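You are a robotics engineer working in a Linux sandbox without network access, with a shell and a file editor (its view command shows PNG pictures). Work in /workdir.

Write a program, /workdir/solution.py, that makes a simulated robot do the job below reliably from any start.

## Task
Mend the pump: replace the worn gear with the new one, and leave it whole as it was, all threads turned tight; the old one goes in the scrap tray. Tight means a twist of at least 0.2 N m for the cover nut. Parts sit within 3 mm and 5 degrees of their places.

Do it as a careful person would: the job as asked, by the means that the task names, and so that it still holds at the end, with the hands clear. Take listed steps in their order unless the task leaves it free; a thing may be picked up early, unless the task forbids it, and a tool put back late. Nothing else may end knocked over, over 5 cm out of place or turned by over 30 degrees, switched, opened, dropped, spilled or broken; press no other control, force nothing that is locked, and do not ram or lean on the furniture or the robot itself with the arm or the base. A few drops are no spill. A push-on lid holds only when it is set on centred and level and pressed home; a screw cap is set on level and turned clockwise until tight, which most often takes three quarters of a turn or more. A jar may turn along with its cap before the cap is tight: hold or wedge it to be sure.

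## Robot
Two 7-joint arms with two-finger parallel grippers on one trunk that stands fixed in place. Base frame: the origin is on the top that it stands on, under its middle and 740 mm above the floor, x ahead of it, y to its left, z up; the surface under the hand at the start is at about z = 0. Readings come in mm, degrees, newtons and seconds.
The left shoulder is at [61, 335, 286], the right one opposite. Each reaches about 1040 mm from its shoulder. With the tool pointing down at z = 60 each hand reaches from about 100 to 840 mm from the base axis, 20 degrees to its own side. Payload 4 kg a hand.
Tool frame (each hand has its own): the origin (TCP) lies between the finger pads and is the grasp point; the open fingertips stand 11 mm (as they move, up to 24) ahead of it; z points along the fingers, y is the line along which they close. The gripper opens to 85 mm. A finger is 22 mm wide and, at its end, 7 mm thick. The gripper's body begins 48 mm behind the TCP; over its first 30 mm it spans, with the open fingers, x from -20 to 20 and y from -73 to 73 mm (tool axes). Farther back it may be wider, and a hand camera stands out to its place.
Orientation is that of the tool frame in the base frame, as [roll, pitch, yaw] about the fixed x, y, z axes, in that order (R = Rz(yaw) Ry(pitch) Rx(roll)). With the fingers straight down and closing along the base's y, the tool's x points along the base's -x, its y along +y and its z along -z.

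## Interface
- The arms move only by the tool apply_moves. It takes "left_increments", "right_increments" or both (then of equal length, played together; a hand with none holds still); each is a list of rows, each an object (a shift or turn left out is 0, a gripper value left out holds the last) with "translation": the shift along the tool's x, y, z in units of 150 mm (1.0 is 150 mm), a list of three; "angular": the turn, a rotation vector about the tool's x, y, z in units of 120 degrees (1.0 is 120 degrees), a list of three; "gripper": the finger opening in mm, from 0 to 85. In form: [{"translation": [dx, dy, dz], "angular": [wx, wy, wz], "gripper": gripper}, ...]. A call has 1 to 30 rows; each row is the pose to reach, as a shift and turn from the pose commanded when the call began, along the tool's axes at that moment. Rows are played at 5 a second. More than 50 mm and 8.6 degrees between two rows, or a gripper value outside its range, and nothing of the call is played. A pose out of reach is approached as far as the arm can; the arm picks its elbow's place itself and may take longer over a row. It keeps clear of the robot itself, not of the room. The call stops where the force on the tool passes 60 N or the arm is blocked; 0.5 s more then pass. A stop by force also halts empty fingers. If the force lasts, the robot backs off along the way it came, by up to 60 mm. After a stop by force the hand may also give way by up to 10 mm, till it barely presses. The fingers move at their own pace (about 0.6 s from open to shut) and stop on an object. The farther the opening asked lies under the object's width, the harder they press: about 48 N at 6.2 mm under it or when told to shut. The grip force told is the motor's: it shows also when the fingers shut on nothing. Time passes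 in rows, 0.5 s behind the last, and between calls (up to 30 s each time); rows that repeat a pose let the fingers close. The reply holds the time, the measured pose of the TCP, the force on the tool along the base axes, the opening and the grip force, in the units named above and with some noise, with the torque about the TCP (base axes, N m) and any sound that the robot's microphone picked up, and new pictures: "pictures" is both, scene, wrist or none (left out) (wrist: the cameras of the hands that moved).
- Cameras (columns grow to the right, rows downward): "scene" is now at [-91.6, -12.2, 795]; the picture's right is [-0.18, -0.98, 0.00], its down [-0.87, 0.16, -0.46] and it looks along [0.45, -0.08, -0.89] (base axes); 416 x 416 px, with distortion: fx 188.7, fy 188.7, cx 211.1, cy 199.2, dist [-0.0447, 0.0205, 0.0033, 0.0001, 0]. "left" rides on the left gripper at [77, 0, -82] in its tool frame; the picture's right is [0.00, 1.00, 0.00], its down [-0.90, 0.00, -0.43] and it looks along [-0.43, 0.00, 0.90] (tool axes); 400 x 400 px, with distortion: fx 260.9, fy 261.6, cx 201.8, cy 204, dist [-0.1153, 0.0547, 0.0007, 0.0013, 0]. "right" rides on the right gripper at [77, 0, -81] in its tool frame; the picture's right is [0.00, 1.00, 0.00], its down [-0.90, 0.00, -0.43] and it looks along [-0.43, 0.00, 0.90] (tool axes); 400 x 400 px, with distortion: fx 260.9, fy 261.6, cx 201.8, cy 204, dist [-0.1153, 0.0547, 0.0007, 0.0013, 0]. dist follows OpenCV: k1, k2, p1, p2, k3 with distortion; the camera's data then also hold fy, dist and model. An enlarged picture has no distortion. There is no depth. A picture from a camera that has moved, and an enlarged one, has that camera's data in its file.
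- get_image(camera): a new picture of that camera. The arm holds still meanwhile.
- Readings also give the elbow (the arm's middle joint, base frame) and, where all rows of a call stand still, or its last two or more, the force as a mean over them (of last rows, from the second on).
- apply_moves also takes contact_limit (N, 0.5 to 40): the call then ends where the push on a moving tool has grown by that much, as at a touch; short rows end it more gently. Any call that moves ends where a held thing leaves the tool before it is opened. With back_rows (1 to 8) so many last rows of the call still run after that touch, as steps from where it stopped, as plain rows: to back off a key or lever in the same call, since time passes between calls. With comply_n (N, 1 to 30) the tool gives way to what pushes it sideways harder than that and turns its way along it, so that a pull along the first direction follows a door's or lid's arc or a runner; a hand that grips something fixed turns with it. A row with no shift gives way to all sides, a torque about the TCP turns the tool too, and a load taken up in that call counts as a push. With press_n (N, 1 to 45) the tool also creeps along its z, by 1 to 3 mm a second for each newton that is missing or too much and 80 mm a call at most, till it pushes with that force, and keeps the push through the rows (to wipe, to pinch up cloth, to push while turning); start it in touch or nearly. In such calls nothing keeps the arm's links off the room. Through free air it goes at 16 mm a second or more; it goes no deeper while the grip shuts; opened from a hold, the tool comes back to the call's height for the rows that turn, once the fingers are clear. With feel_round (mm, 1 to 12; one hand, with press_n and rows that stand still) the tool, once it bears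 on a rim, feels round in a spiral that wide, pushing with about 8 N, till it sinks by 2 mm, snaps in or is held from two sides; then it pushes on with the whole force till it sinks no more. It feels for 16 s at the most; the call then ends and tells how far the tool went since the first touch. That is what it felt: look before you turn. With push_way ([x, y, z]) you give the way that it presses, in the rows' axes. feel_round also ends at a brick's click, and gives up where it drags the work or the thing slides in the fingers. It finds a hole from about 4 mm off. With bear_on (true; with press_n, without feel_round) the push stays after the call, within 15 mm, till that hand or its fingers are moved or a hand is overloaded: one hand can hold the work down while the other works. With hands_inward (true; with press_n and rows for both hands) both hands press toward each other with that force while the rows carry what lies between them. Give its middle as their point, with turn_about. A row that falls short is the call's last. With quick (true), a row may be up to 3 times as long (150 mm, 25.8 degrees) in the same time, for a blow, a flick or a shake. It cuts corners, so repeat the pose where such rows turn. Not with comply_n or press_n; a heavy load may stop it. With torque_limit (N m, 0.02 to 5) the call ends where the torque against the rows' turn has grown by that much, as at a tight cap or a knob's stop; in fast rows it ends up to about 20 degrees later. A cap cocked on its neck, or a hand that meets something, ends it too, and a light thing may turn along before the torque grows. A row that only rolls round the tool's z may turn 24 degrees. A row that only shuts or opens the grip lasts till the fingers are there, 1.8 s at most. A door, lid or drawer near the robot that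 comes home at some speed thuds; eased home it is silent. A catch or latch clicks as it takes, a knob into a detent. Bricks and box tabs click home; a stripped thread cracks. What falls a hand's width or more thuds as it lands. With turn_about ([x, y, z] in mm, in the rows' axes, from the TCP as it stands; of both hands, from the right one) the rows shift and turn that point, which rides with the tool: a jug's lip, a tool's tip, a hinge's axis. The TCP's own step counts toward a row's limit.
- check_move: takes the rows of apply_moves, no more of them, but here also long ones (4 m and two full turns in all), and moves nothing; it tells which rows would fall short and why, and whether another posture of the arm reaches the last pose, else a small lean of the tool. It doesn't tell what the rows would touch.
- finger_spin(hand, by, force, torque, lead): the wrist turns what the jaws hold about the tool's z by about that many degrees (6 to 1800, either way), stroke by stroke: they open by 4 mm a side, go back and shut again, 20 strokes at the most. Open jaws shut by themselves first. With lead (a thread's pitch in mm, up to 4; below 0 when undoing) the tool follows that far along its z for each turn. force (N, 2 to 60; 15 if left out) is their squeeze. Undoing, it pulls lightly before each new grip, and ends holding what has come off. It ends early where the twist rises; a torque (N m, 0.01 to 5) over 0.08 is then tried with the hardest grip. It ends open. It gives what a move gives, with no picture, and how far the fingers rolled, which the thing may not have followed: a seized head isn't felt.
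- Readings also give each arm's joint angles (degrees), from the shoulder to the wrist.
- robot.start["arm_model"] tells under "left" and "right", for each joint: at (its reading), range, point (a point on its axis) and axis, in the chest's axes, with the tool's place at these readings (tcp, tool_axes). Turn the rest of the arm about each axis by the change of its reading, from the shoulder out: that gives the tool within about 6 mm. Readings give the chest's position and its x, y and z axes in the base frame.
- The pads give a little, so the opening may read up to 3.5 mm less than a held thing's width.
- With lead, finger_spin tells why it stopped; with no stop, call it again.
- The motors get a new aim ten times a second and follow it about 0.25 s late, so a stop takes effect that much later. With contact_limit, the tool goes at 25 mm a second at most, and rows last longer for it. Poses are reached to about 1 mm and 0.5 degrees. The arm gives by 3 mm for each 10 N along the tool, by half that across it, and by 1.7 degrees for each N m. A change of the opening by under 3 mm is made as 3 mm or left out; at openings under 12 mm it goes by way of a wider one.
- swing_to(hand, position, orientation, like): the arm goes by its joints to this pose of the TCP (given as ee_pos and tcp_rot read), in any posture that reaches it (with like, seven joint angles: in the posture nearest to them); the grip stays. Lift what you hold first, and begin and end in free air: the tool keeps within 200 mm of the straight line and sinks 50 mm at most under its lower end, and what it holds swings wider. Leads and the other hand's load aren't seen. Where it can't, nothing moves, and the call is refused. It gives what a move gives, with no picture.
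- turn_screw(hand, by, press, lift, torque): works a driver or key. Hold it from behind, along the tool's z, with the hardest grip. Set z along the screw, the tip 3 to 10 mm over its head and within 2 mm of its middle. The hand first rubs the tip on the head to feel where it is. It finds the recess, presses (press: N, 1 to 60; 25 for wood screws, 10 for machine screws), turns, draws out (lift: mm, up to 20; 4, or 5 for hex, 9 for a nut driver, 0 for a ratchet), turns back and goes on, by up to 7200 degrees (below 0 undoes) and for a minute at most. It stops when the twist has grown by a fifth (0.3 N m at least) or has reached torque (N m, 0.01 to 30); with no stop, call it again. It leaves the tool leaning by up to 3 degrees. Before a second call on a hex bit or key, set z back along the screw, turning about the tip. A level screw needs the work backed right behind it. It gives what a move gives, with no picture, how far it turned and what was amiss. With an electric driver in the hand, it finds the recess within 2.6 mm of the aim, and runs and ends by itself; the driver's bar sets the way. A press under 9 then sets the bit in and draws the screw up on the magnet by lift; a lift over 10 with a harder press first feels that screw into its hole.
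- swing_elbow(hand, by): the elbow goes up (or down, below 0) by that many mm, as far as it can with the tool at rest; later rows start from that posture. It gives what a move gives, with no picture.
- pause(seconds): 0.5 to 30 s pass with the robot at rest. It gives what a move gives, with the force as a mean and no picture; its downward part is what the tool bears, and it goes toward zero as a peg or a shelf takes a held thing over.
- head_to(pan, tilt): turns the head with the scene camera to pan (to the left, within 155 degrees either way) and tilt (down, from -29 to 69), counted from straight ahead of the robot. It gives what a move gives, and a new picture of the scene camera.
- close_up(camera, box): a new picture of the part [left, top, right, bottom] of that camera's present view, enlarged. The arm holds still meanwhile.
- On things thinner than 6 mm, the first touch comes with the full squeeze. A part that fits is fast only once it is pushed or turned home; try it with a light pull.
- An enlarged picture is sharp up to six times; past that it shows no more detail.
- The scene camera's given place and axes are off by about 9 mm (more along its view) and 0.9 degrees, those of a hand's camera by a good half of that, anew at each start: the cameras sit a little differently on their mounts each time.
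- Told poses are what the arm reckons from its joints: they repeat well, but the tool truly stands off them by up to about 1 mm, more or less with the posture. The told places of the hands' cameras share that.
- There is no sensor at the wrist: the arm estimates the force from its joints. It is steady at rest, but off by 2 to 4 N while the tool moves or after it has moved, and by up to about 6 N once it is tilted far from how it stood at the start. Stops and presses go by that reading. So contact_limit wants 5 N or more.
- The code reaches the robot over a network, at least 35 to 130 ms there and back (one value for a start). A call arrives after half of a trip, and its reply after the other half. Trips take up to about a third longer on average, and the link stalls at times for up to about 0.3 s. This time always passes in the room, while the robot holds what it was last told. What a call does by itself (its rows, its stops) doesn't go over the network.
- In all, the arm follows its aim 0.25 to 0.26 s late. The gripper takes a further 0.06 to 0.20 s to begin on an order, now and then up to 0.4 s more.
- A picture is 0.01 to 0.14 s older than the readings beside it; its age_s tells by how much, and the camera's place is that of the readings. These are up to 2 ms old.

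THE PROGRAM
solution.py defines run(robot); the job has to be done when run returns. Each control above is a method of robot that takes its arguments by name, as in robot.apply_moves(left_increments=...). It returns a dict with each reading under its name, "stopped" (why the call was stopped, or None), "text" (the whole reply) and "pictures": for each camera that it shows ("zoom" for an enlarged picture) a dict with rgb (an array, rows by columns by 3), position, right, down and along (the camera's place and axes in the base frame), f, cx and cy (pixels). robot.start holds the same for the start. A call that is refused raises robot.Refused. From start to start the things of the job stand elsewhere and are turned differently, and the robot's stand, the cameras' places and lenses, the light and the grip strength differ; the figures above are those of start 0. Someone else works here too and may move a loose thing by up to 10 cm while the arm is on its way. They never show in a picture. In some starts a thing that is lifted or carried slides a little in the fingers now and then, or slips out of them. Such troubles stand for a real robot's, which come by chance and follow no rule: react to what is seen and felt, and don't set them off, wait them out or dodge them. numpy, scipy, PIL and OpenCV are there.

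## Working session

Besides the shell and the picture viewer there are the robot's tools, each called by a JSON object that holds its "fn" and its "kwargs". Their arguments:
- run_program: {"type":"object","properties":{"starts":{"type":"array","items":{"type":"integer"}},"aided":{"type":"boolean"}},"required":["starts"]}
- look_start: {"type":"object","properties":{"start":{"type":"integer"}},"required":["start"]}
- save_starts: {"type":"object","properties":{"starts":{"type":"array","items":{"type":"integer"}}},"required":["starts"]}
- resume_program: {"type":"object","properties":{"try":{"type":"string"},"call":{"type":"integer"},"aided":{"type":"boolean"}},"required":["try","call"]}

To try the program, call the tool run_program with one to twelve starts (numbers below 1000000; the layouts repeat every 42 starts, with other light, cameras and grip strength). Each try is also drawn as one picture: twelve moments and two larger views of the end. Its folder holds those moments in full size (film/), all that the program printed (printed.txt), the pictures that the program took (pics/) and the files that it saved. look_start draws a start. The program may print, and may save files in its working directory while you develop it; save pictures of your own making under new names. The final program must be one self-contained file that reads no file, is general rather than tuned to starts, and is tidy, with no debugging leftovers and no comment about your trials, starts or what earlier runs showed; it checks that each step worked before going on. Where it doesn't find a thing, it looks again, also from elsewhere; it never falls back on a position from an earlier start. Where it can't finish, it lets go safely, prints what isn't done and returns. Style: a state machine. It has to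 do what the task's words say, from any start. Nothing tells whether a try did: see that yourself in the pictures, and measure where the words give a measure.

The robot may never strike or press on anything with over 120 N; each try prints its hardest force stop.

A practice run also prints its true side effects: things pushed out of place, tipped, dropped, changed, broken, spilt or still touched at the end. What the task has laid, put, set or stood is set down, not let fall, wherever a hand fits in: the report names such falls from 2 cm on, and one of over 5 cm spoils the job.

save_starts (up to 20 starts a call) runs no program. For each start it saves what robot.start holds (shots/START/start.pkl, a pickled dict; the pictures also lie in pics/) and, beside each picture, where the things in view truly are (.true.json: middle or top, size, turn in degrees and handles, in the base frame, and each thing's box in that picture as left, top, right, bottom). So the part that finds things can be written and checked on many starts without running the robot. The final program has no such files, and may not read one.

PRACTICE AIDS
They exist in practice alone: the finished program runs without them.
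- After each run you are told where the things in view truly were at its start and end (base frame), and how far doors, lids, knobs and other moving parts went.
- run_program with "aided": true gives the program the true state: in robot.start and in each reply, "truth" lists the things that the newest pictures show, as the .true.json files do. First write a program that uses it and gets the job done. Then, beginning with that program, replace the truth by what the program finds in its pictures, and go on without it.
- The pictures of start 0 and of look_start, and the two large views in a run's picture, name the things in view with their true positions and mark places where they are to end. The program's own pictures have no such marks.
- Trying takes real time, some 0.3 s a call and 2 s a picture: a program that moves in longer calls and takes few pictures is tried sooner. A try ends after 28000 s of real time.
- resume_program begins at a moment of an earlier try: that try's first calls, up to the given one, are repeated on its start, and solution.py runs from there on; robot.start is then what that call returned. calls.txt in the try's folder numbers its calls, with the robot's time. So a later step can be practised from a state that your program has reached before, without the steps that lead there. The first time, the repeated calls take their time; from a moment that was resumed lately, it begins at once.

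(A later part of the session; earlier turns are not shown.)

```bash
cd /workdir && wc -l src/*.py dev/*.py && cat dev/build.sh && cat src/a_geom.py src/b_shapes.py
```

```text
   211 src/a_geom.py
   127 src/b_shapes.py
   195 src/c_view.py
   173 src/d_find.py
   246 src/e_arm.py
   128 src/f_parts.py
   519 src/g_cell.py
   333 src/h_job.py
    62 dev/base.py
    67 dev/hook.py
    50 dev/kin.py
    51 dev/lib.py
    12 dev/listing.py
    23 dev/m1.py
    32 dev/m2.py
    61 dev/m3.py
    18 dev/mont.py
    73 dev/mot.py
     9 dev/show.py
    11 dev/t1.py
    12 dev/t2.py
    13 dev/t3.py
    13 dev/t4.py
    19 dev/t5.py
    23 dev/x_nut.py
  2481 total
#!/bin/bash
# build.sh final | dev [stop state]
cd /workdir; cat src/*.py > solution.py
if [ "$1" = dev ]; then sed "s/^STOP_AT = None/STOP_AT = ${2:+\'$2\'}${2:-None}/; s/'$2'$2/'$2'/" dev/hook.py >> solution.py; fi
python3 -c "import ast;ast.parse(open('solution.py').read())" && wc -l solution.py
import collections
import contextlib
import enum
import functools
import itertools
from dataclasses import dataclass
from typing import Callable, Optional

import cv2
import numpy as np
from scipy.optimize import least_squares
from scipy.spatial.transform import Rotation

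# ---------------------------------------------------------------------------
# Geometry. Lengths are in mm, angles in degrees; a pose is a 4 x 4 matrix.
# ---------------------------------------------------------------------------

UP = np.array([0.0, 0.0, 1.0])


def norm(v):
    return float(np.linalg.norm(v))


def wrap(angle, period=360.0):
    return (angle + period / 2) % period - period / 2


def bearing(v):
    return float(np.degrees(np.arctan2(v[1], v[0])))


def angle_between(a, b):
    return float(np.degrees(np.arctan2(norm(np.cross(a, b)), np.dot(a, b))))


def shift(x=0.0, y=0.0, z=0.0):
    pose = np.eye(4)
    pose[:3, 3] = x, y, z
    return pose


def turn(x=0.0, y=0.0, z=0.0):
    """The pose that turns by a rotation vector."""
    pose = np.eye(4)
    pose[:3, :3] = cv2.Rodrigues(np.radians([x, y, z]))[0]
    return pose


def turn_of(pose):
    return Rotation.from_matrix(pose[:3, :3]).as_rotvec(degrees=True)


def turn_onto(a, b):
    """The least turn that brings direction a onto direction b."""
    axis = np.cross(a, b)
    if norm(axis) < 1e-9:
        axis = np.array([1.0, 0.0, 0.0])
    return turn(*(axis / norm(axis) * angle_between(a, b)))


def inverse(pose):
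    return np.linalg.inv(pose)


def place(pose, points):
    return np.asarray(points, float) @ pose[:3, :3].T + pose[:3, 3]


def spot(pose):
    return pose[:3, 3].copy()


def yaw_of(pose):
    return bearing(pose[:3, 0])


def tilt_of(pose):
    return angle_between(pose[:3, 2], UP)


def flat_pose(x, y, yaw, z=0.0):
    return shift(x, y, z) @ turn(z=yaw)


def circle(radius, x=0.0, y=0.0, corners=24):
    angles = np.arange(corners) * 2 * np.pi / corners
    return np.c_[x + radius * np.cos(angles), y + radius * np.sin(angles)]


def rectangle(x0, x1, y0, y1):
    return np.array([[x0, y0], [x1, y0], [x1, y1], [x0, y1]], float)


def at_height(points, z):
    return np.c_[points, np.full(len(points), float(z))]


class Solid:
    """A convex prism, kept as its corners and as the planes that bound it."""

    def __init__(self, corners, normals, offsets):
        self.corners, self.normals, self.offsets = corners, normals, offsets
        self.low, self.high = corners.min(0), corners.max(0)

    @classmethod
    def prism(cls, outline, z0, z1):
        sides = np.roll(outline, -1, 0) - outline
        normals = np.c_[sides[:, 1], -sides[:, 0]] / np.linalg.norm(sides, axis=1)[:, None]
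        return cls(np.r_[at_height(outline, z0), at_height(outline, z1)],
                   np.r_[at_height(normals, 0), [UP, -UP]],
                   np.r_[(normals * outline).sum(1), z1, -z0])

    @classmethod
    def bar(cls, outline, x0, x1):
        """A prism along x, from its outline in y and z."""
        return cls.prism(np.array(outline, float), x0, x1).moved(turn(z=90) @ turn(x=90))

    def moved(self, pose):
        normals = self.normals @ pose[:3, :3].T
        return Solid(place(pose, self.corners), normals, self.offsets + normals @ pose[:3, 3])

    def clears(self, other, margin):
        """Whether a face of either solid keeps the other one off by the margin."""
        return ((self.low - other.high).max() > margin or (other.low - self.high).max() > margin
                or (other.corners @ self.normals.T - self.offsets).min(0).max() > margin
                or (self.corners @ other.normals.T - other.offsets).min(0).max() > margin)

    def hides(self, points, eye, skin=0.15):
        """Which points cannot be seen from the eye."""
        height = points @ self.normals.T - self.offsets + skin
        slope = (eye - points) @ self.normals.T
        slope[np.abs(slope) < 1e-9] = 1e-9
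        crossing = -height / slope
        enter = np.where(slope < 0, crossing, 0).max(1).clip(0)
        leave = np.where(slope > 0, crossing, 1).min(1).clip(None, 1)
        return enter < leave


class Shape:
    """A thing's solid parts and the edges by which it is known in a picture."""

    def __init__(self, spacing):
        self.spacing = spacing
        self.solids, self.barrels = [], []
        self.points, self.tangents = np.zeros((0, 3)), np.zeros((0, 3))

    def edge(self, a, b):
        a, b = np.asarray(a, float), np.asarray(b, float)
        count = max(1, round(norm(b - a) / self.spacing))
        steps = (np.arange(count)[:, None] + 0.5) / count
        self.points = np.r_[self.points, a + (b - a) * steps]
        self.tangents = np.r_[self.tangents, np.tile((b - a) / norm(b - a), (count, 1))]

    def outline(self, corners, z):
        for a, b in zip(corners, np.roll(corners, -1, 0)):
            self.edge([*a, z], [*b, z])

    def ring(self, radius, z, x=0.0, y=0.0):
        count = max(10, round(2 * np.pi * radius / self.spacing))
        unit = circle(1.0, corners=count)
        self.points = np.r_[self.points, at_height(unit * radius + [x, y], z)]
        self.tangents = np.r_[self.tangents, at_height(unit[:, ::-1] * [-1, 1], 0)]

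    def block(self, corners, z0, z1, edges=()):
        self.solids.append(Solid.prism(corners, z0, z1))
        for z in edges:
            self.outline(corners, z)

    def cylinder(self, radius, z0, z1, x=0.0, y=0.0, edges=()):
        self.solids.append(Solid.prism(circle(radius, x, y), z0, z1))
        if edges:
            self.barrels.append((np.array([x, y]), radius, z0, z1))
        for z in edges:
            self.ring(radius, z, x, y)

    def add(self, other, pose):
        """Adds another shape that stands upright at a pose."""
        self.solids += other.solids_at(pose)
        self.points = np.r_[self.points, place(pose, other.points)]
        self.tangents = np.r_[self.tangents, other.tangents @ pose[:3, :3].T]
        self.barrels += [(place(pose, [*middle, 0])[:2], radius, z0 + pose[2, 3], z1 + pose[2, 3])
                         for middle, radius, z0, z1 in other.barrels]
        return self

    def solids_at(self, pose):
        return [solid.moved(pose) for solid in self.solids]

    def corners_at(self, pose):
        return place(pose, np.concatenate([solid.corners for solid in self.solids]))

    def seen_edges(self, pose, eye, others=()):
        """Edge points and their tangents, in the shape's frame, that an eye can see."""
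        own_eye = place(inverse(pose), eye)
        points, tangents = [self.points], [self.tangents]
        for middle, radius, z0, z1 in self.barrels:
            way = own_eye[:2] - middle
            if norm(way) > 1.5 * radius:
                spread = np.degrees(np.arccos(radius / norm(way)))
                for angle in np.radians(bearing(way) + np.array([spread, -spread])):
                    side = middle + radius * np.array([np.cos(angle), np.sin(angle)])
                    for z in np.arange(z0 + 1, z1 - 0.5, self.spacing):
                        points.append([[*side, z]])
                        tangents.append([UP])
        points, tangents = np.concatenate(points), np.concatenate(tangents)
        seen = np.ones(len(points), bool)
        for solid in self.solids:
            seen &= ~solid.hides(points, own_eye)
        for solid in others:
            seen &= ~solid.hides(place(pose, points), eye, skin=-0.7)
        return points[seen], tangents[seen]


# ---------------------------------------------------------------------------
# Shapes. Each stands on z = 0; the pump's x runs through its studs.
# ---------------------------------------------------------------------------

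PLATE = rectangle(-89.5, 89.5, -69.7, 49.6)
PLATE_TOP, HOUSING_TOP, STUD_TOP = 8.0, 50.9, 76.0
STUDS, POCKETS = (-46.0, 46.0), (-15.25, 15.25)
GEAR_SEAT, NUT_SEAT, THREAD_START = 25.5, 60.0, 66.0
TOOTH_ANGLE, THREAD_PITCH = 36.0, 1.0
TRAY_FLOOR, TRAY_RIM, TRAY_INSIDE = 4.0, 30.0, (60.0, 50.0)


def pump_shape():
    shape = Shape(4.0)
    shape.block(PLATE, 0, PLATE_TOP, edges=[0, PLATE_TOP])
    shape.outline(rectangle(-75.4, 75.4, -67.4, -51), PLATE_TOP)
    shape.block(rectangle(-58, 58, -26, 26), PLATE_TOP, HOUSING_TOP, edges=[PLATE_TOP, HOUSING_TOP])
    shape.block(rectangle(-11, 11, -48, 48), 18, 42)
    for x in STUDS:
        shape.cylinder(3, HOUSING_TOP, STUD_TOP, x)
    for x in POCKETS:
        shape.edge([x - 3, 19.3, HOUSING_TOP], [x + 3, 19.3, HOUSING_TOP])
        shape.edge([x - 3, -19.3, HOUSING_TOP], [x + 3, -19.3, HOUSING_TOP])
    return shape


def gear_shape():
    """The gear has a stub below and a long shaft above; one tooth points along x."""
    shape = Shape(1.5)
    shape.cylinder(6, 0, 12, edges=[1])
    shape.cylinder(11.3, 12, 25.4)
    shape.cylinder(6, 25.4, 42, edges=[42])
    shape.ring(5, 43)
    tooth = np.array([[11, -1.6], [15.1, -2.1], [17.9, -0.7], [17.9, 0.7], [15.1, 2.1], [11, 1.6]])
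    teeth = [tooth @ turn(z=angle)[:2, :2].T for angle in np.arange(0, 360, TOOTH_ANGLE)]
    for corners in teeth:
        shape.block(corners, 12, 25.4)
        for corner in corners[2:4]:
            shape.edge([*corner, 12], [*corner, 25.4])
    for z in (12, 25.4):
        shape.outline(np.concatenate(teeth), z)
    return shape


def toothless_gear_shape():
    shape = Shape(1.5)
    shape.cylinder(6, 0, 43)
    shape.cylinder(17, 12, 25.4)
    return shape


def nut_shape():
    shape = Shape(1.5)
    shape.cylinder(7.3, 0, 16.5, edges=[0])
    shape.cylinder(13.3, 16.5, 27, edges=[16.5, 27])
    for z in (0, 27):
        shape.ring(3.4, z)
    return shape


def cover_shape():
    shape = Shape(2.5)
    shape.block(rectangle(-58, 58, -26, 26), 0, 9.1, edges=[0, 9.1])
    shape.block(rectangle(-29, 29, -14, 14), 9.1, 20, edges=[9.1, 20])
    for x in STUDS:
        shape.ring(3.4, 9.1, x)
    return shape


def tray_shape():
    shape = Shape(5.0)
    x, y = TRAY_INSIDE
    outside = rectangle(-x - 5, x + 5, -y - 5, y + 5)
    shape.block(outside, 0, TRAY_FLOOR, edges=[0])
    for wall in (rectangle(-x - 5, -x, -y - 5, y + 5), rectangle(x, x + 5, -y - 5, y + 5),
                 rectangle(-x, x, -y - 5, -y), rectangle(-x, x, y, y + 5)):
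        shape.block(wall, TRAY_FLOOR, TRAY_RIM)
    shape.outline(outside, TRAY_RIM)
    return shape


def on_leaflet(across, up):
    """A point of the leaflet's leaning face, by its shares of the width and the height."""
    return np.array([420.0 * (across - 0.5), -96.0 + 151.0 * up, 258.0 * up])


def leaflet_shape():
    shape = Shape(16.0)
    shape.solids.append(Solid.bar([[-96, 0], [96, 0], [57, 262]], -210, 210))
    for up in (0.0, 0.46, 0.9, 1.0):
        shape.edge(on_leaflet(0, up), on_leaflet(1, up))
    for across in (0, 1):
        shape.edge(on_leaflet(across, 0), on_leaflet(across, 1))
    for across in (0.26, 0.5, 0.74):
        shape.edge(on_leaflet(across, 0.46), on_leaflet(across, 0.9))
    return shape


PUMP, GEAR, TOOTHLESS_GEAR, NUT = pump_shape(), gear_shape(), toothless_gear_shape(), nut_shape()
COVER, TRAY, LEAFLET = cover_shape(), tray_shape(), leaflet_shape()
CLOSED_PUMP = (pump_shape().add(COVER, shift(z=HOUSING_TOP))
               .add(NUT, shift(STUDS[0], 0, NUT_SEAT)).add(NUT, shift(STUDS[1], 0, NUT_SEAT)))

WRIST_BEHIND_TOOL, FINGER_SOLIDS = 309.5, 6


def fingertips(gap):
    """How far ahead of the TCP the fingertips stand."""
    return 22.5 - 11.5 * (gap / 85.0) ** 2


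@functools.lru_cache(maxsize=None)
def hand_shape(gap):
    """The hand in the tool's frame, from the fingertips back to the wrist."""
    shape = Shape(1.0)
    inner, tip = gap / 2, fingertips(gap)
    pad = Solid.bar([[inner, tip - 38], [inner + 8, tip - 38], [inner + 8, tip], [inner, tip]], -11, 11)
    back = Solid.bar([[inner + 6, tip - 40], [inner + 22, tip - 40], [inner + 13, tip - 12],
                      [inner + 6, tip - 5]], -9, 9)
    links = Solid.bar([[8, -62], [62, -75], [inner + 26, tip - 46], [inner + 4, tip - 38]], -18, 18)
    shape.solids = [solid.moved(turn(z=angle)) for solid in (pad, back, links) for angle in (0, 180)]
    shape.block(rectangle(-20, 20, -45, 45), -80, -48)
    shape.cylinder(48, -WRIST_BEHIND_TOOL - 50, -80)
    shape.block(rectangle(30, 92, -45, 45), -180, -84)
    return shape
```

```bash
cd /workdir && cat src/c_view.py src/d_find.py
```

```text
# ---------------------------------------------------------------------------
# Pictures
# ---------------------------------------------------------------------------

def told_pose(picture):
    """The camera's pose as the robot tells it: x right, y down, z along the view."""
    pose = shift(*picture["position"])
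    axes = np.stack([picture["right"], picture["down"], picture["along"]], 1)
    pose[:3, :3] = Rotation.from_matrix(axes).as_matrix()
    return pose


class Lens:
    def __init__(self, picture):
        self.focal = np.array([picture["f"], picture.get("fy", picture["f"])], float)
        self.centre = np.array([picture["cx"], picture["cy"]], float)
        self.dist = np.array(picture.get("dist", np.zeros(5)), float)
        self.size = np.array(picture["rgb"].shape[1::-1])

    def project(self, points):
        """Pixels of points given in the camera's frame."""
        depth = np.maximum(points[..., 2], 1.0)
        x, y = points[..., 0] / depth, points[..., 1] / depth
        if self.dist.any():
            k1, k2, p1, p2, k3 = self.dist
            r2 = np.minimum(x * x + y * y, 4.0)
            gain = 1 + r2 * (k1 + r2 * (k2 + r2 * k3))
            x, y = (x * gain + 2 * p1 * x * y + p2 * (r2 + 2 * x * x),
                    y * gain + 2 * p2 * x * y + p1 * (r2 + 2 * y * y))
        return np.stack([x, y], -1) * self.focal + self.centre

    def ray(self, pixel):
        way = np.r_[(pixel - self.centre) / self.focal, 1.0]
        for _ in range(8):
            way[:2] += (pixel - self.project(way * 100)) / self.focal
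        return way / norm(way)

    def shows(self, pixels, margin=2):
        return ((pixels >= margin) & (pixels <= self.size - 1 - margin)).all(-1)


def sample(image, pixels):
    """The image's values at these pixels; 0 outside."""
    flat = np.asarray(pixels, np.float32).reshape(-1, 2)
    count, width = len(flat), 1024
    grid = np.r_[flat, np.zeros((-count % width or width, 2), np.float32)].reshape(-1, width, 2)
    values = cv2.remap(image, grid, None, cv2.INTER_LINEAR, borderMode=cv2.BORDER_CONSTANT)
    values = values.reshape(grid.size // 2, *image.shape[2:])[:count]
    return values.reshape(pixels.shape[:-1] + image.shape[2:])


def ramp(values, low, high):
    return np.clip((values - low) / (high - low), 0, 1).astype(np.float32)


def log_colours(rgb, blur):
    """Brightness, yellowness and redness; the last two do not change in a shadow."""
    logs = np.log(cv2.GaussianBlur(rgb.astype(np.float32), (0, 0), blur) + 8)
    red, green, blue = np.moveaxis(logs, 2, 0)
    return np.dstack([(red + green + blue) / 3, (red + green) / 2 - blue, red - green])


def table_colour_in(rgb):
    """The commonest light colour of a picture of the table."""
    colours = log_colours(rgb[::2, ::2], 1.0).reshape(-1, 3)
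    return np.median(colours[colours[:, 0] >= np.median(colours[:, 0])], 0)


class View:
    """A picture with its camera's pose. Colours are counted from the table's."""

    def __init__(self, picture, told, correction, table_colour, hand=()):
        self.rgb, self.lens = picture["rgb"], Lens(picture)
        self.told, self.table_colour, self.hand = told, table_colour, list(hand)
        self.correct(correction)
        self.smooth = cv2.GaussianBlur(self.rgb.astype(np.float32), (0, 0), 0.8)
        self.level = cv2.GaussianBlur(self.smooth.mean(2), (0, 0), 6) + 30
        self.light, self.yellow, self.red = cv2.split(log_colours(self.rgb, 1.0) - np.float32(table_colour))

    def correct(self, correction):
        self.pose = self.told @ correction
        self.into_camera = inverse(self.pose)
        self.eye = spot(self.pose)

    def project(self, points):
        return self.lens.project(place(self.into_camera, points))

    def ray(self, pixel):
        return self.pose[:3, :3] @ self.lens.ray(np.asarray(pixel, float))

    def on_level(self, pixel, z):
        way = self.ray(pixel)
        return self.eye + way * (z - self.eye[2]) / min(way[2], -1e-3)

    def pixels_per_mm(self, point):
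        return self.lens.focal[0] / max(place(self.into_camera, point)[2], 1.0)

    def silhouette(self, solids):
        mask = np.zeros(self.light.shape, np.uint8)
        for solid in solids:
            pixels = np.clip(self.project(solid.corners), -2000, 2000)
            hull = cv2.convexHull(np.round(pixels * 16).astype(np.int32))
            cv2.fillConvexPoly(mask, hull, 1, shift=4)
        return mask

    def sees(self, points, solids):
        """Which points are in the picture and not behind the hand or these solids."""
        seen = self.lens.shows(self.project(points), 4)
        for solid in [*self.hand, *solids]:
            seen &= ~solid.hides(points, self.eye, skin=-2.0)
        return seen

    def edge_field(self, blur):
        """Each pixel's edge strength, as a vector at twice the angle of the edge's normal."""
        gx, gy = (cv2.Sobel(self.smooth, cv2.CV_32F, *order) / 8 for order in ((1, 0), (0, 1)))
        xx, yy, xy = (gx * gx).mean(2), (gy * gy).mean(2), (gx * gy).mean(2)
        strength = 1 - np.exp(-np.maximum(np.sqrt(xx + yy) / self.level - 0.006, 0) / 0.025)
        strength *= (1 - self.silhouette(self.hand)) / (xx + yy + 1e-6)
        return cv2.GaussianBlur(np.dstack([(xx - yy) * strength, 2 * xy * strength]), (0, 0), blur)

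    def crossings(self, points, tangents):
        """For edge points: their pixels, and the direction across each edge."""
        pixels = self.project(points)
        along = self.project(points + 0.5 * tangents) - pixels
        along /= np.linalg.norm(along, axis=-1, keepdims=True) + 1e-9
        return pixels, along[..., ::-1] * [-1, 1]

    def contrast(self, pixels, across, step=1.0):
        """How much the colour changes across an edge at these pixels."""
        change = sample(self.smooth, pixels + step * across) - sample(self.smooth, pixels - step * across)
        grey = change.mean(-1, keepdims=True)
        size = np.sqrt((grey ** 2).sum(-1) + 1.5 * ((change - grey) ** 2).sum(-1))
        return size / np.maximum(sample(self.level, pixels), 30) * self.lens.shows(pixels)

    def nearest_edges(self, pixels, across, reach):
        """The offset to the likeliest edge across each pixel, and its strength from 0 to 1."""
        offsets = np.arange(-np.ceil(reach) - 1, np.ceil(reach) + 1.1, 0.5)
        line = pixels[:, None] + across[:, None] * offsets[:, None]
        along = across[:, None, ::-1] * [1.0, -1.0]
        profile = sum(self.contrast(line + k * along, across[:, None]) for k in (-1.5, 0, 1.5)) / 3
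        middle, before, after = profile[:, 1:-1], profile[:, :-2], profile[:, 2:]
        strength = 1 - np.exp(-np.maximum(middle - 0.015, 0) / 0.08)
        peaks = (middle >= before) & (middle > after)
        merit = peaks * strength * (1 + middle) * np.exp(-0.5 * (offsets[1:-1] / (0.6 * reach)) ** 2)
        best = (np.arange(len(pixels)), merit.argmax(1))
        bend = before[best] - 2 * middle[best] + after[best]
        fine = 0.25 * (before[best] - after[best]) / np.minimum(bend, -1e-6)
        return offsets[1:-1][best[1]] + fine.clip(-0.5, 0.5), strength[best] * peaks[best]


def fit_edges(shape, views, pose_for, start, spread, reaches, others=()):
    """Adjusts numbers till the shape's edges lie on edges of the pictures.

    pose_for(numbers, view) gives the shape's pose; spread is how far each number may be
    expected to lie from its start; reaches is how far edges are sought, in mm, round by round.
    Returns the numbers and the share of the visible edges that was found.
    """
    start, spread = np.array(start, float), np.array(spread, float)
    numbers, share = start.copy(), 0.0
    for reach in reaches:
        slopes, misses, weights, found = [], [], [], []
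        for view in views:
            pose = pose_for(numbers, view)
            points, tangents = shape.seen_edges(pose, view.eye, [*view.hand, *others])
            pixels, across = view.crossings(place(pose, points), tangents @ pose[:3, :3].T)
            inside = view.lens.shows(pixels, 4)
            if inside.sum() < 8:
                continue
            points, pixels, across = points[inside], pixels[inside], across[inside]
            reach_px = max(2.0, reach * view.pixels_per_mm(place(pose, points).mean(0)))
            miss, strength = view.nearest_edges(pixels, across, reach_px)
            slope = [((view.project(place(pose_for(numbers + 0.01 * step, view), points)) - pixels)
                      * across).sum(1) / 0.01 for step in np.eye(len(numbers))]
            slopes.append(np.stack(slope, 1) / reach_px)
            misses.append(miss / reach_px)
            weights.append(strength)
            found.append(ramp(strength, 0.1, 0.4) * (np.abs(miss) < 0.6 * reach_px))
        if not slopes:
            return numbers, 0.0
        slopes, misses, weights = np.concatenate(slopes), np.concatenate(misses), np.concatenate(weights)
        step = np.zeros(len(numbers))
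        for width in (1.0, 0.5, 0.25, 0.25):
            trust = weights / (1 + ((misses - slopes @ step) / width) ** 2) ** 2
            step = np.linalg.solve((slopes.T * trust) @ slopes + np.diag(spread ** -2.0),
                                   (slopes.T * trust) @ misses + (start - numbers) / spread ** 2)
        numbers += step
        share = float(np.concatenate(found).mean())
    return numbers, share


def nudge(numbers):
    """The pose for three shifts and three turns."""
    return shift(*numbers[:3]) @ turn(*numbers[3:6])


# ---------------------------------------------------------------------------
# Finding things in pictures
# ---------------------------------------------------------------------------

def scarlet(view):
    return ramp(view.red, 0.45, 0.65)


def rust(view):
    return ramp(view.red, 0.14, 0.26) * ramp(view.red - 0.3 * view.yellow, 0.04, 0.12) * (1 - scarlet(view))


def brass(view):
    return ramp(view.yellow, 0.10, 0.24) * (1 - ramp(view.red - 0.4 * view.yellow, 0.06, 0.16))


def blobs(view, tint, z, least, most, known=()):
    """Patches of a tint whose areas in mm2 fit, as (point at height z, area, mask), largest first."""
    mask = (tint(view) > 0.5).astype(np.uint8)
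    mask &= 1 - cv2.dilate(view.silhouette([*view.hand, *known]), np.ones((3, 3), np.uint8))
    count, labels, stats, middles = cv2.connectedComponentsWithStats(
        cv2.morphologyEx(mask, cv2.MORPH_CLOSE, np.ones((3, 3), np.uint8)))
    found = []
    for label in range(1, count):
        point = view.on_level(middles[label], z)
        area = stats[label, cv2.CC_STAT_AREA] / view.pixels_per_mm(point) ** 2
        if least < area < most and stats[label, cv2.CC_STAT_AREA] >= 6 and norm(point) < 1100:
            found.append((point, area, labels == label))
    return sorted(found, key=lambda blob: -blob[1])


def grid(half_x, half_y, step):
    """Points of the level z = 0 round the origin."""
    xs, ys = (np.arange(-(half // step), half // step + 1) * step for half in (half_x, half_y))
    return np.array([[x, y, 0.0] for x in xs for y in ys])


def sweep(shape, view, poses, reach, step, others=(), keep=3):
    """Shifts the shape about each pose; the best placings as (score, pose), best first."""
    field = view.edge_field(max(0.6, 0.45 * step * view.pixels_per_mm(spot(poses[0]))))
    offsets, scored = grid(reach, reach, step), []
    for pose in poses:
        points, tangents = shape.seen_edges(pose, view.eye, others)
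        if len(points) < 12:
            continue
        few = np.linspace(0, len(points) - 1, min(len(points), 90)).astype(int)
        points = place(pose, points[few])
        x, y = view.crossings(points, tangents[few] @ pose[:3, :3].T)[1].T
        found = sample(field, view.project(points + offsets[:, None]))
        scores = (found * np.c_[x * x - y * y, 2 * x * y]).sum(2).mean(1)
        scored += [(scores[k], shift(*offsets[k]) @ pose) for k in np.argsort(-scores)[:2]]
    best = []
    for score, pose in sorted(scored, key=lambda item: -item[0]):
        if len(best) < keep and all(norm(spot(pose) - spot(other)) > 2.5 * step
                                    or norm(turn_of(inverse(pose) @ other)) > 15 for _, other in best):
            best.append((score, pose))
    return best


def fit_pose(shape, views, pose, spread, reaches, others=()):
    """Refines a pose by shifts and turns in its own frame; gives it with the share of edges found."""
    numbers, share = fit_edges(shape, views, lambda numbers, _: pose @ nudge(numbers),
                               np.zeros(6), spread, reaches, others)
    return pose @ nudge(numbers), share


def on_table(shift_by, turn_by):
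    """The spread for a thing that stands level at a known height."""
    return [shift_by, shift_by, 1e-3, 1e-3, 1e-3, turn_by]


def find_standing(shape, view, near, yaws, reach, step, others=()):
    """The best fit of a thing that stands on the level of a point, within reach of that point."""
    poses = [shift(*near) @ turn(z=yaw) for yaw in yaws]
    fits = [fit_pose(shape, [view], pose, on_table(3 * step, 10), step * np.array([2, 1.5, 1, 0.6, 0.4]), others)
            for _, pose in sweep(shape, view, poses, reach, step, others)]
    return max(fits, key=lambda fit: fit[1], default=(None, 0.0))


def find_leaflet(view):
    found = []
    for middle in grid(300, 400, 200) + [500, 0, 0]:
        facing = bearing(middle - view.eye) - 90
        found += sweep(LEAFLET, view, [flat_pose(*middle[:2], facing + yaw) for yaw in range(-80, 81, 5)], 100, 12, keep=1)
    score, pose = max(found, key=lambda item: item[0], default=(0.0, None))
    return fit_pose(LEAFLET, [view], pose, on_table(30, 10), (20, 12, 8))[0] if score > 0.2 else None


def find_pump(view, known):
    """The closed pump, known by its two brass nuts and then by its edges; or None."""
    nuts = [point for point, _, _ in blobs(view, brass, NUT_SEAT + 20, 250, 1500, known)]
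    fits = []
    for a, b in itertools.permutations(nuts, 2):
        if abs(norm(b - a) - (STUDS[1] - STUDS[0])) < 14:
            fits.append(find_standing(CLOSED_PUMP, view, (a + b) / 2 * [1, 1, 0], bearing(b - a) + np.array([-4, 0, 4]), 12, 3))
    pose, share = max(fits, key=lambda fit: fit[1], default=(None, 0.0))
    return pose if share > 0.5 else None


def coloured(kind, views, pose, others):
    """Whether the thing's colour shows just inside its edges, from 0 to 1."""
    if kind.tint is None:
        return 1.0
    middle, tints = kind.body.corners_at(np.eye(4)).mean(0), []
    for view in views:
        points, _ = kind.shape.seen_edges(pose, view.eye, [*view.hand, *others])
        pixels = view.project(place(pose, middle + 0.88 * (points - middle)))
        tints.append(sample(kind.tint(view), pixels[view.lens.shows(pixels)]))
    tints = np.concatenate(tints)
    return float(ramp(tints.mean(), 0.15, 0.6)) if len(tints) else 0.0


def mounting(shape, views, poses):
    """A camera's error (six numbers) and a standing thing's x, y and yaw, from its poses in several views."""
    def pose_for(numbers, view):
        return view.told @ inverse(nudge(numbers[:6])) @ inverse(view.told) @ flat_pose(*numbers[6:])

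    def misses(numbers):
        return np.r_[np.ravel([shape.corners_at(pose_for(numbers, view))[:16] - shape.corners_at(pose)[:16]
                               for view, pose in zip(views, poses)]), (numbers - start) / spread]

    start = np.r_[np.zeros(6), poses[0][:2, 3], yaw_of(poses[0])]
    spread = np.array([5, 5, 5, 0.7, 0.7, 0.7, 20, 20, 5])
    return fit_edges(shape, views, pose_for, least_squares(misses, start).x, spread, (2, 1.5, 1, 0.7, 0.7))[0]


def crossing_of(views, pixels):
    """The point nearest to the rays through these pixels."""
    sides = [np.eye(3) - np.outer(way, way) for way in map(View.ray, views, pixels)]
    return np.linalg.lstsq(sum(sides), sum(side @ view.eye for side, view in zip(sides, views)), rcond=None)[0]


def middle_of(mask):
    return np.argwhere(mask).mean(0)[::-1]


def overlap(view, mask, solids):
    """How well the solids' silhouette matches a mask, from 0 to 1."""
    drawn = view.silhouette(solids) > 0
    return np.count_nonzero(drawn & mask) / max(np.count_nonzero(drawn | mask), 1)


def lying_poses(outline, views, masks, keep=4):
    """Poses of a round thing, turned any way, whose silhouettes match the masks; best first."""
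    target = crossing_of(views, [middle_of(mask) for mask in masks])
    middle = np.array([0.0, 0.0, outline.corners_at(np.eye(4))[:, 2].mean()])
    scored = []
    for tilt in range(0, 181, 18):
        for yaw in np.linspace(0, 360, 1 + int(19 * np.sin(np.radians(tilt))), endpoint=False):
            pose = shift(*target) @ turn(z=yaw) @ turn(y=tilt) @ shift(*-middle)
            drawn = [view.silhouette(outline.solids_at(pose)) for view in views]
            if all(mask.any() for mask in drawn):
                moments = [cv2.moments(mask, True) for mask in drawn]
                pixels = [[m["m10"] / m["m00"], m["m01"] / m["m00"]] for m in moments]
                pose = shift(*(target - crossing_of(views, pixels))) @ pose
                solids = outline.solids_at(pose)
                scored.append((sum(overlap(*pair, solids) for pair in zip(views, masks)), pose))
    best = []
    for _, pose in sorted(scored, key=lambda item: -item[0]):
        if len(best) < keep and all(angle_between(pose[:3, 2], other[:3, 2]) > 30 for other in best):
            best.append(pose)
    return best


def clutter(view, points):
    """How far the picture at these points of the table is from plain table; plain under 1."""
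    pixels = view.project(points)
    grey = cv2.GaussianBlur(view.light, (0, 0), 0.8)
    steps = cv2.morphologyEx(grey, cv2.MORPH_GRADIENT, np.ones((5, 5), np.uint8))
    return max(sample(steps, pixels).max() / 0.16, np.abs(sample(view.yellow, pixels)).max() / 0.14,
               -sample(view.light, pixels).min() / 0.9)
```

```bash
cd /workdir && cat src/e_arm.py src/f_parts.py
```

```text
# ---------------------------------------------------------------------------
# The robot
# ---------------------------------------------------------------------------

FINGERS_DOWN = turn(x=180)
UPPER_ARM, FOREARM = 421.0, 314.0
WRIST_SPAN = (252.0, 722.0)
MOST_TWIST, MOST_WRIST_BEND = 160.0, 110.0
ROW_STEP, ROW_TURN, ROW_ROLL, MOST_ROWS = 36.0, 7.5, 23.5, 30
TRAVEL_HEIGHTS = (0.0, 160.0, 220.0, 300.0, 390.0)


class Setback(Exception):
    """A step did not come out as it should."""


class Link:
    """Passes calls to the robot and keeps its newest readings."""

    def __init__(self, robot):
        self.robot, self.start, self.readings = robot, robot.start, dict(robot.start)

    def call(self, name, **arguments):
        try:
            reply = getattr(self.robot, name)(**arguments)
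        except self.robot.Refused as refusal:
            raise Setback(f"{name} was refused: {refusal}") from refusal
        self.readings.update(reply)
        return reply


def between(start, goal, share):
    pose = start @ turn(*(share * turn_of(inverse(start) @ goal)))
    pose[:3, 3] += share * (spot(goal) - spot(start))
    return pose


def rows_between(start, goal, step=ROW_STEP):
    return max(norm(spot(goal) - spot(start)) / step, norm(turn_of(inverse(start) @ goal)) / ROW_TURN)


def line(start, goal, step=ROW_STEP):
    count = int(np.ceil(rows_between(start, goal, step) - 1e-6))
    return [between(start, goal, (k + 1) / count) for k in range(count)]


def raised(pose, height):
    return shift(z=max(0.0, height - pose[2, 3])) @ pose


def lean_of(pose):
    return 180.0 - tilt_of(pose)


class Arm:
    """One arm: where it can go, how it gets there, and what it holds."""

    def __init__(self, link, side):
        self.link, self.side = link, side
        self.outward = 1.0 if side == "left" else -1.0
        first, second = link.start["arm_model"][side]["point"][:2]
        self.shoulder = np.add([*first[:2], second[2]], link.start["chest position"])
        self.aim = self.pose
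        self.held, self.hold, self.held_width = None, np.eye(4), 0.0

    def reading(self, name):
        return self.link.readings[f"{self.side}_{name}"]

    @property
    def pose(self):
        pose = shift(*self.reading("ee_pos"))
        pose[:3, :3] = Rotation.from_euler("xyz", self.reading("tcp_rot"), degrees=True).as_matrix()
        return pose

    @property
    def gap(self):
        return float(self.reading("finger_gap"))

    def polar(self, pose):
        """The wrist's radius and azimuth, the TCP's height, the hand's twist and its two leans."""
        out = place(pose, [0, 0, -WRIST_BEHIND_TOOL]) - self.shoulder
        seen_along = turn(z=-bearing(out)) @ pose
        lean = turn_onto(-UP, seen_along[:3, 2])
        twist = yaw_of(inverse(lean) @ seen_along)
        return np.array([norm(out[:2]), bearing(out), pose[2, 3], twist, *turn_of(lean)[:2]])

    def from_polar(self, radius, azimuth, height, twist, lean_x=0.0, lean_y=0.0):
        pose = (shift(*self.shoulder) @ turn(z=azimuth) @ shift(radius) @ turn(lean_x, lean_y)
                @ turn(z=twist) @ FINGERS_DOWN @ shift(z=WRIST_BEHIND_TOOL))
        pose[2, 3] = height
        return pose

    def twist(self):
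        """The present twist, counted the way that the last joint is wound."""
        wound = -self.outward * self.reading("joint angles")[6]
        return wound + wrap(self.polar(self.aim)[3] - wound)

    def in_reach(self, pose):
        out = place(pose, [0, 0, -WRIST_BEHIND_TOOL]) - self.shoulder
        span = norm(out)
        if not WRIST_SPAN[0] < span < WRIST_SPAN[1]:
            return False
        droop = np.degrees(np.arccos((span ** 2 + FOREARM ** 2 - UPPER_ARM ** 2) / (2 * span * FOREARM)))
        forearm = (turn(z=bearing(out)) @ turn(y=angle_between(out, UP) + droop))[:3, 2]
        return angle_between(forearm, pose[:3, 2]) < MOST_WRIST_BEND and abs(self.polar(pose)[3]) < MOST_TWIST

    def effort(self, pose):
        """A measure of how long the way to a pose is and how awkward the pose."""
        radius, _, _, twist, _, _ = self.polar(pose)
        stretch = max(0.0, 290 - radius, radius - 660)
        return (0.1 * norm(spot(pose) - spot(self.aim)) + 0.2 * abs(twist - self.twist())
                + 0.5 * max(0.0, abs(twist) - 110) + 0.3 * stretch + lean_of(pose))

    def is_clear(self, pose, gap, obstacles, margin, load=()):
        solids = [solid.moved(pose) for solid in [*hand_shape(round(gap)).solids, *load]]
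        return all(solid.low[2] > margin and all(solid.clears(other, margin) for other in obstacles)
                   for solid in solids)

    def arc(self, start, goal):
        """Poses from start to goal that go round the shoulder."""
        first, last = self.polar(start), self.polar(goal)
        first[3] = self.twist()

        def poses(count):
            return [self.from_polar(*values) for values in np.linspace(first, last, count + 1)]

        rough = poses(8)
        return poses(int(np.ceil(8 * max(map(rows_between, rough, rough[1:])) + 1e-6)))[1:]

    def route(self, goal, gap, obstacles):
        """The lowest clear way to the goal, or None."""
        load = self.held.kind.body.solids_at(self.hold) if self.held else ()
        gap = self.gap if self.held else max(gap, self.gap)
        for height in TRAVEL_HEIGHTS:
            start, end = raised(self.aim, height), raised(goal, height)
            poses = self.arc(start, end) + line(end, goal)
            if all(self.is_clear(pose, gap, obstacles, 8.0, load) for pose in poses[::-1]):
                return line(self.aim, start) + poses
        return None

    def rows(self, poses, gap=None):
        steps = [inverse(self.aim) @ pose for pose in poses]
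        extra = {} if gap is None else {"gripper": float(gap)}
        return {f"{self.side}_increments": [{"translation": (spot(step) / 150).tolist(),
                                             "angular": (turn_of(step) / 120).tolist(), **extra}
                                            for step in steps]}

    def can_follow(self, poses):
        few = poses[::-int(np.ceil(len(poses) / MOST_ROWS))][::-1]
        return f"{self.side} hand would fall short" not in self.link.call("check_move", **self.rows(few))

    def play(self, poses, gap=None, **limits):
        """Plays poses as rows; tells why they were cut short, or None."""
        for first in range(0, len(poses), MOST_ROWS):
            some = poses[first:first + MOST_ROWS]
            reply = self.link.call("apply_moves", **self.rows(some, gap), **limits)
            why = reply["stopped"] or ("out of reach" if "out of reach" in reply["text"] else None)
            self.aim = self.pose if why or "press_n" in limits else some[-1]
            self.mind_load(why)
            if why:
                return why
        return None

    def mind_load(self, why):
        part = self.held
        if part:
            part.pose = self.pose @ self.hold
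            if self.gap < self.held_width - 5 or "left the tool" in (why or ""):
                self.held, part.sure = None, False
                raise Setback(f"the {part.kind.name} left the fingers")

    def travel(self, poses, gap=None):
        """Moves through free air."""
        why = self.play(poses or [self.aim], gap)
        if why:
            raise Setback(f"the {self.side} arm fell short: {why}")
        far_off = norm(spot(self.pose) - spot(self.aim)) > 3
        self.aim = between(self.aim, self.pose, 1.0 if far_off else 0.3)

    def slide(self, goal, gap=None):
        self.travel(line(self.aim, goal), gap)

    def feel_to(self, goal, force):
        """Goes straight toward the goal till it touches; tells how far it stayed short."""
        start = self.aim
        way = spot(goal) - spot(start)
        why = self.play(line(start, goal, 6.0), contact_limit=force)
        share = (spot(self.pose) - spot(start)) @ way / max(way @ way, 1e-6)
        if why and "row's line" in why:
            self.aim = between(start, goal, share)
        return (1 - share) * norm(way)

    def rolled(self, angle, rise=0.0):
        """Poses that turn the hand about its own axis, anticlockwise from above, while it rises."""
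        count = max(1, int(np.ceil(abs(angle) / ROW_ROLL)))
        return [self.aim @ shift(z=-rise * k / count) @ turn(z=-angle * k / count) for k in range(1, count + 1)]

    def set_gap(self, gap):
        self.play([self.aim], gap)

    def grip(self, width):
        self.set_gap(0)
        if not width - 4.5 < self.gap < width + 3:
            raise Setback(f"the fingers shut at {self.gap:.0f} mm, not at {width:.0f} mm")

    def take_hold(self, part, width):
        self.grip(width)
        self.held, self.hold, self.held_width = part, inverse(self.pose) @ part.pose, width

    def let_go(self, gap):
        self.held = None
        self.set_gap(gap)


class Camera:
    """The scene camera, or the one on an arm's hand."""

    def __init__(self, link, arm=None):
        self.link, self.arm = link, arm
        self.name = arm.side if arm else "scene"
        self.correction, self.colours = np.eye(4), []
        if arm:
            self.mount = inverse(arm.pose) @ told_pose(link.start["pictures"][arm.side])
            self.calibrated = False

    def view_of(self, picture):
        told, fingers = told_pose(picture), []
        if self.arm:
            told[:3, 3] = place(self.arm.pose, spot(self.mount))
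            fingers = hand_shape(round(self.arm.gap)).solids_at(self.arm.pose)[:FINGER_SOLIDS]
        return View(picture, told, self.correction, np.median(self.colours, 0), fingers)

    def shoot(self):
        picture = self.link.call("get_image", camera=self.name)["pictures"][self.name]
        self.colours.append(table_colour_in(picture["rgb"]))
        return self.view_of(picture)

    def close_up(self, view, point, radius):
        """An enlarged picture round a point of the present view."""
        size = view.lens.size.min()
        half = int(np.clip(radius * view.pixels_per_mm(point), size / 12, size / 2))
        left, top = np.clip(view.project(point) - half, 0, size - 2 * half).astype(int).tolist()
        reply = self.link.call("close_up", camera=self.name, box=[left, top, left + 2 * half, top + 2 * half])
        return self.view_of(reply["pictures"]["zoom"])


# ---------------------------------------------------------------------------
# The loose things and the ways to grasp them
# ---------------------------------------------------------------------------

@dataclass(frozen=True)
class Grip:
    """A place to hold a thing: its height on the thing's axis, its width, the opening to come with."""
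    height: float
    width: float
    opening: float


@dataclass(frozen=True)
class Kind:
    name: str
    shape: Shape
    body: Shape                         # a simpler solid, for silhouettes and clearances
    tint: Optional[Callable]
    radius: float
    symmetry: float                     # it looks the same after a turn by this angle
    straight: Optional[Grip] = None     # from above its top; the height is the TCP's
    waist: Optional[Grip] = None        # across its widest place, from any side
    rests: tuple = (0,)                 # the tilts at which it stays on the table
    room: tuple = (45, 45)              # half the table that it wants when set aside


def gear_kind(name, tint):
    return Kind(name, GEAR, TOOTHLESS_GEAR, tint, 26, TOOTH_ANGLE, Grip(51, 12, 30), Grip(18.7, 35, 58),
                (0, 43, 90, 123), (50, 50))


NEW_GEAR, WORN_GEAR = gear_kind("new gear", brass), gear_kind("worn gear", rust)
DRIVE_GEAR = gear_kind("drive gear", None)
COVER_NUT = Kind("cover nut", NUT, NUT, brass, 20, 15, Grip(30, 26.5, 44), Grip(21.7, 26.5, 50), (0, 71, 90))
PUMP_COVER = Kind("cover", COVER, COVER, None, 66, 180, Grip(33.5, 28, 50), room=(76, 52))
SCRAP_TRAY = Kind("scrap tray", TRAY, TRAY, scarlet, 88, 180)


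class Part:
    """A loose thing: where it was last known to be, and whether that is still to be trusted."""

    def __init__(self, kind):
        self.kind, self.pose, self.sure = kind, None, False

    def seen_at(self, pose):
        self.pose, self.sure = pose, True

    @property
    def middle(self):
        return self.kind.body.corners_at(self.pose).mean(0)


@dataclass
class Move:
    """The hand goes through the air to hover, and from there straight to touch."""
    cost: float
    arm: Arm
    hover: np.ndarray
    touch: np.ndarray
    gap: float
    grip: Optional[Grip] = None


HOVER, MOST_LEAN = 80.0, 55.0


def grasp(arm, tool, grip, cost=0.0):
    return Move(cost + arm.effort(tool), arm, tool @ shift(z=-HOVER), tool, grip.opening, grip)


def straight_grasps(arm, part, heading=None):
    """Grasps along the thing's axis; with a heading, the nearer to it or its opposite the better."""
    kind = part.kind
    if tilt_of(part.pose) > 50:
        return []
    first = TOOTH_ANGLE / 2 if kind.symmetry == TOOTH_ANGLE else 0.0
    tools = [part.pose @ shift(z=kind.straight.height) @ turn(z=spin) @ FINGERS_DOWN
             for spin in np.arange(first, 360, kind.symmetry)]
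    return [grasp(arm, tool, kind.straight, 0 if heading is None else 3 * abs(wrap(yaw_of(tool) - heading, 180)))
            for tool in tools]


def tool_for_tilt(hold, tilt):
    """The tool's turn, as upright as can be, that gives a held thing this tilt."""
    axis = (FINGERS_DOWN @ hold)[:3, 2]
    wanted = (turn(z=bearing(axis)) @ turn(y=tilt))[:3, 2]
    return turn_onto(axis, wanted) @ FINGERS_DOWN


def standing_on(level, kind, pose):
    """The pose moved up or down till the thing's lowest corner is on the level."""
    return shift(z=level - kind.body.corners_at(pose)[:, 2].min()) @ pose


def rests_in_reach(kind, hold, width):
    """The tilts at which a held thing can be set down with the hand off the table, as (tilt, tool)."""
    for tilt in kind.rests:
        tool = standing_on(0, kind, tool_for_tilt(hold, tilt) @ hold) @ inverse(hold)
        if lean_of(tool) <= MOST_LEAN and hand_shape(round(width)).corners_at(tool)[:, 2].min() > 1.5:
            yield tilt, tool


def waist_grasps(arm, part, to_right=True):
    """Grasps across the thing from any side; the more upright it can then be set, the better."""
    kind, grip, axis = part.kind, part.kind.waist, part.pose[:3, 2]
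    if grip is None:
        return []
    waist, moves = place(part.pose, [0, 0, grip.height]), []
    side = bearing(axis) if tilt_of(part.pose) > 10 else yaw_of(part.pose)
    for way, lean in [(0, 0), *itertools.product(np.arange(0, 360, 18), (12, 20, 28, 36, 44, 52))]:
        along = -(turn(z=side + way) @ turn(y=lean))[:3, 2]
        across = np.cross(along, axis)
        if norm(across) < 0.15 or abs(across[2]) > 0.35 * norm(across):
            continue
        for closing in (across / norm(across), -across / norm(across)):
            facing = shift(*waist)
            facing[:3, :3] = np.c_[np.cross(closing, along), closing, along]
            for depth, aside in itertools.product((10, 6, 2), (0, 7, -7)):
                tool = facing @ shift(aside, 0, depth - fingertips(grip.width))
                if hand_shape(round(grip.width)).corners_at(tool)[:, 2].min() < 1.5 or not arm.in_reach(tool):
                    continue
                rest = next(rests_in_reach(kind, inverse(tool) @ part.pose, grip.width), None)
                if rest:
                    righting = 2 * rest[0] + lean_of(rest[1]) if to_right else 0
                    moves.append(grasp(arm, tool, grip, righting + 4 * (10 - depth) + 2 * abs(aside)))
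    return moves
```

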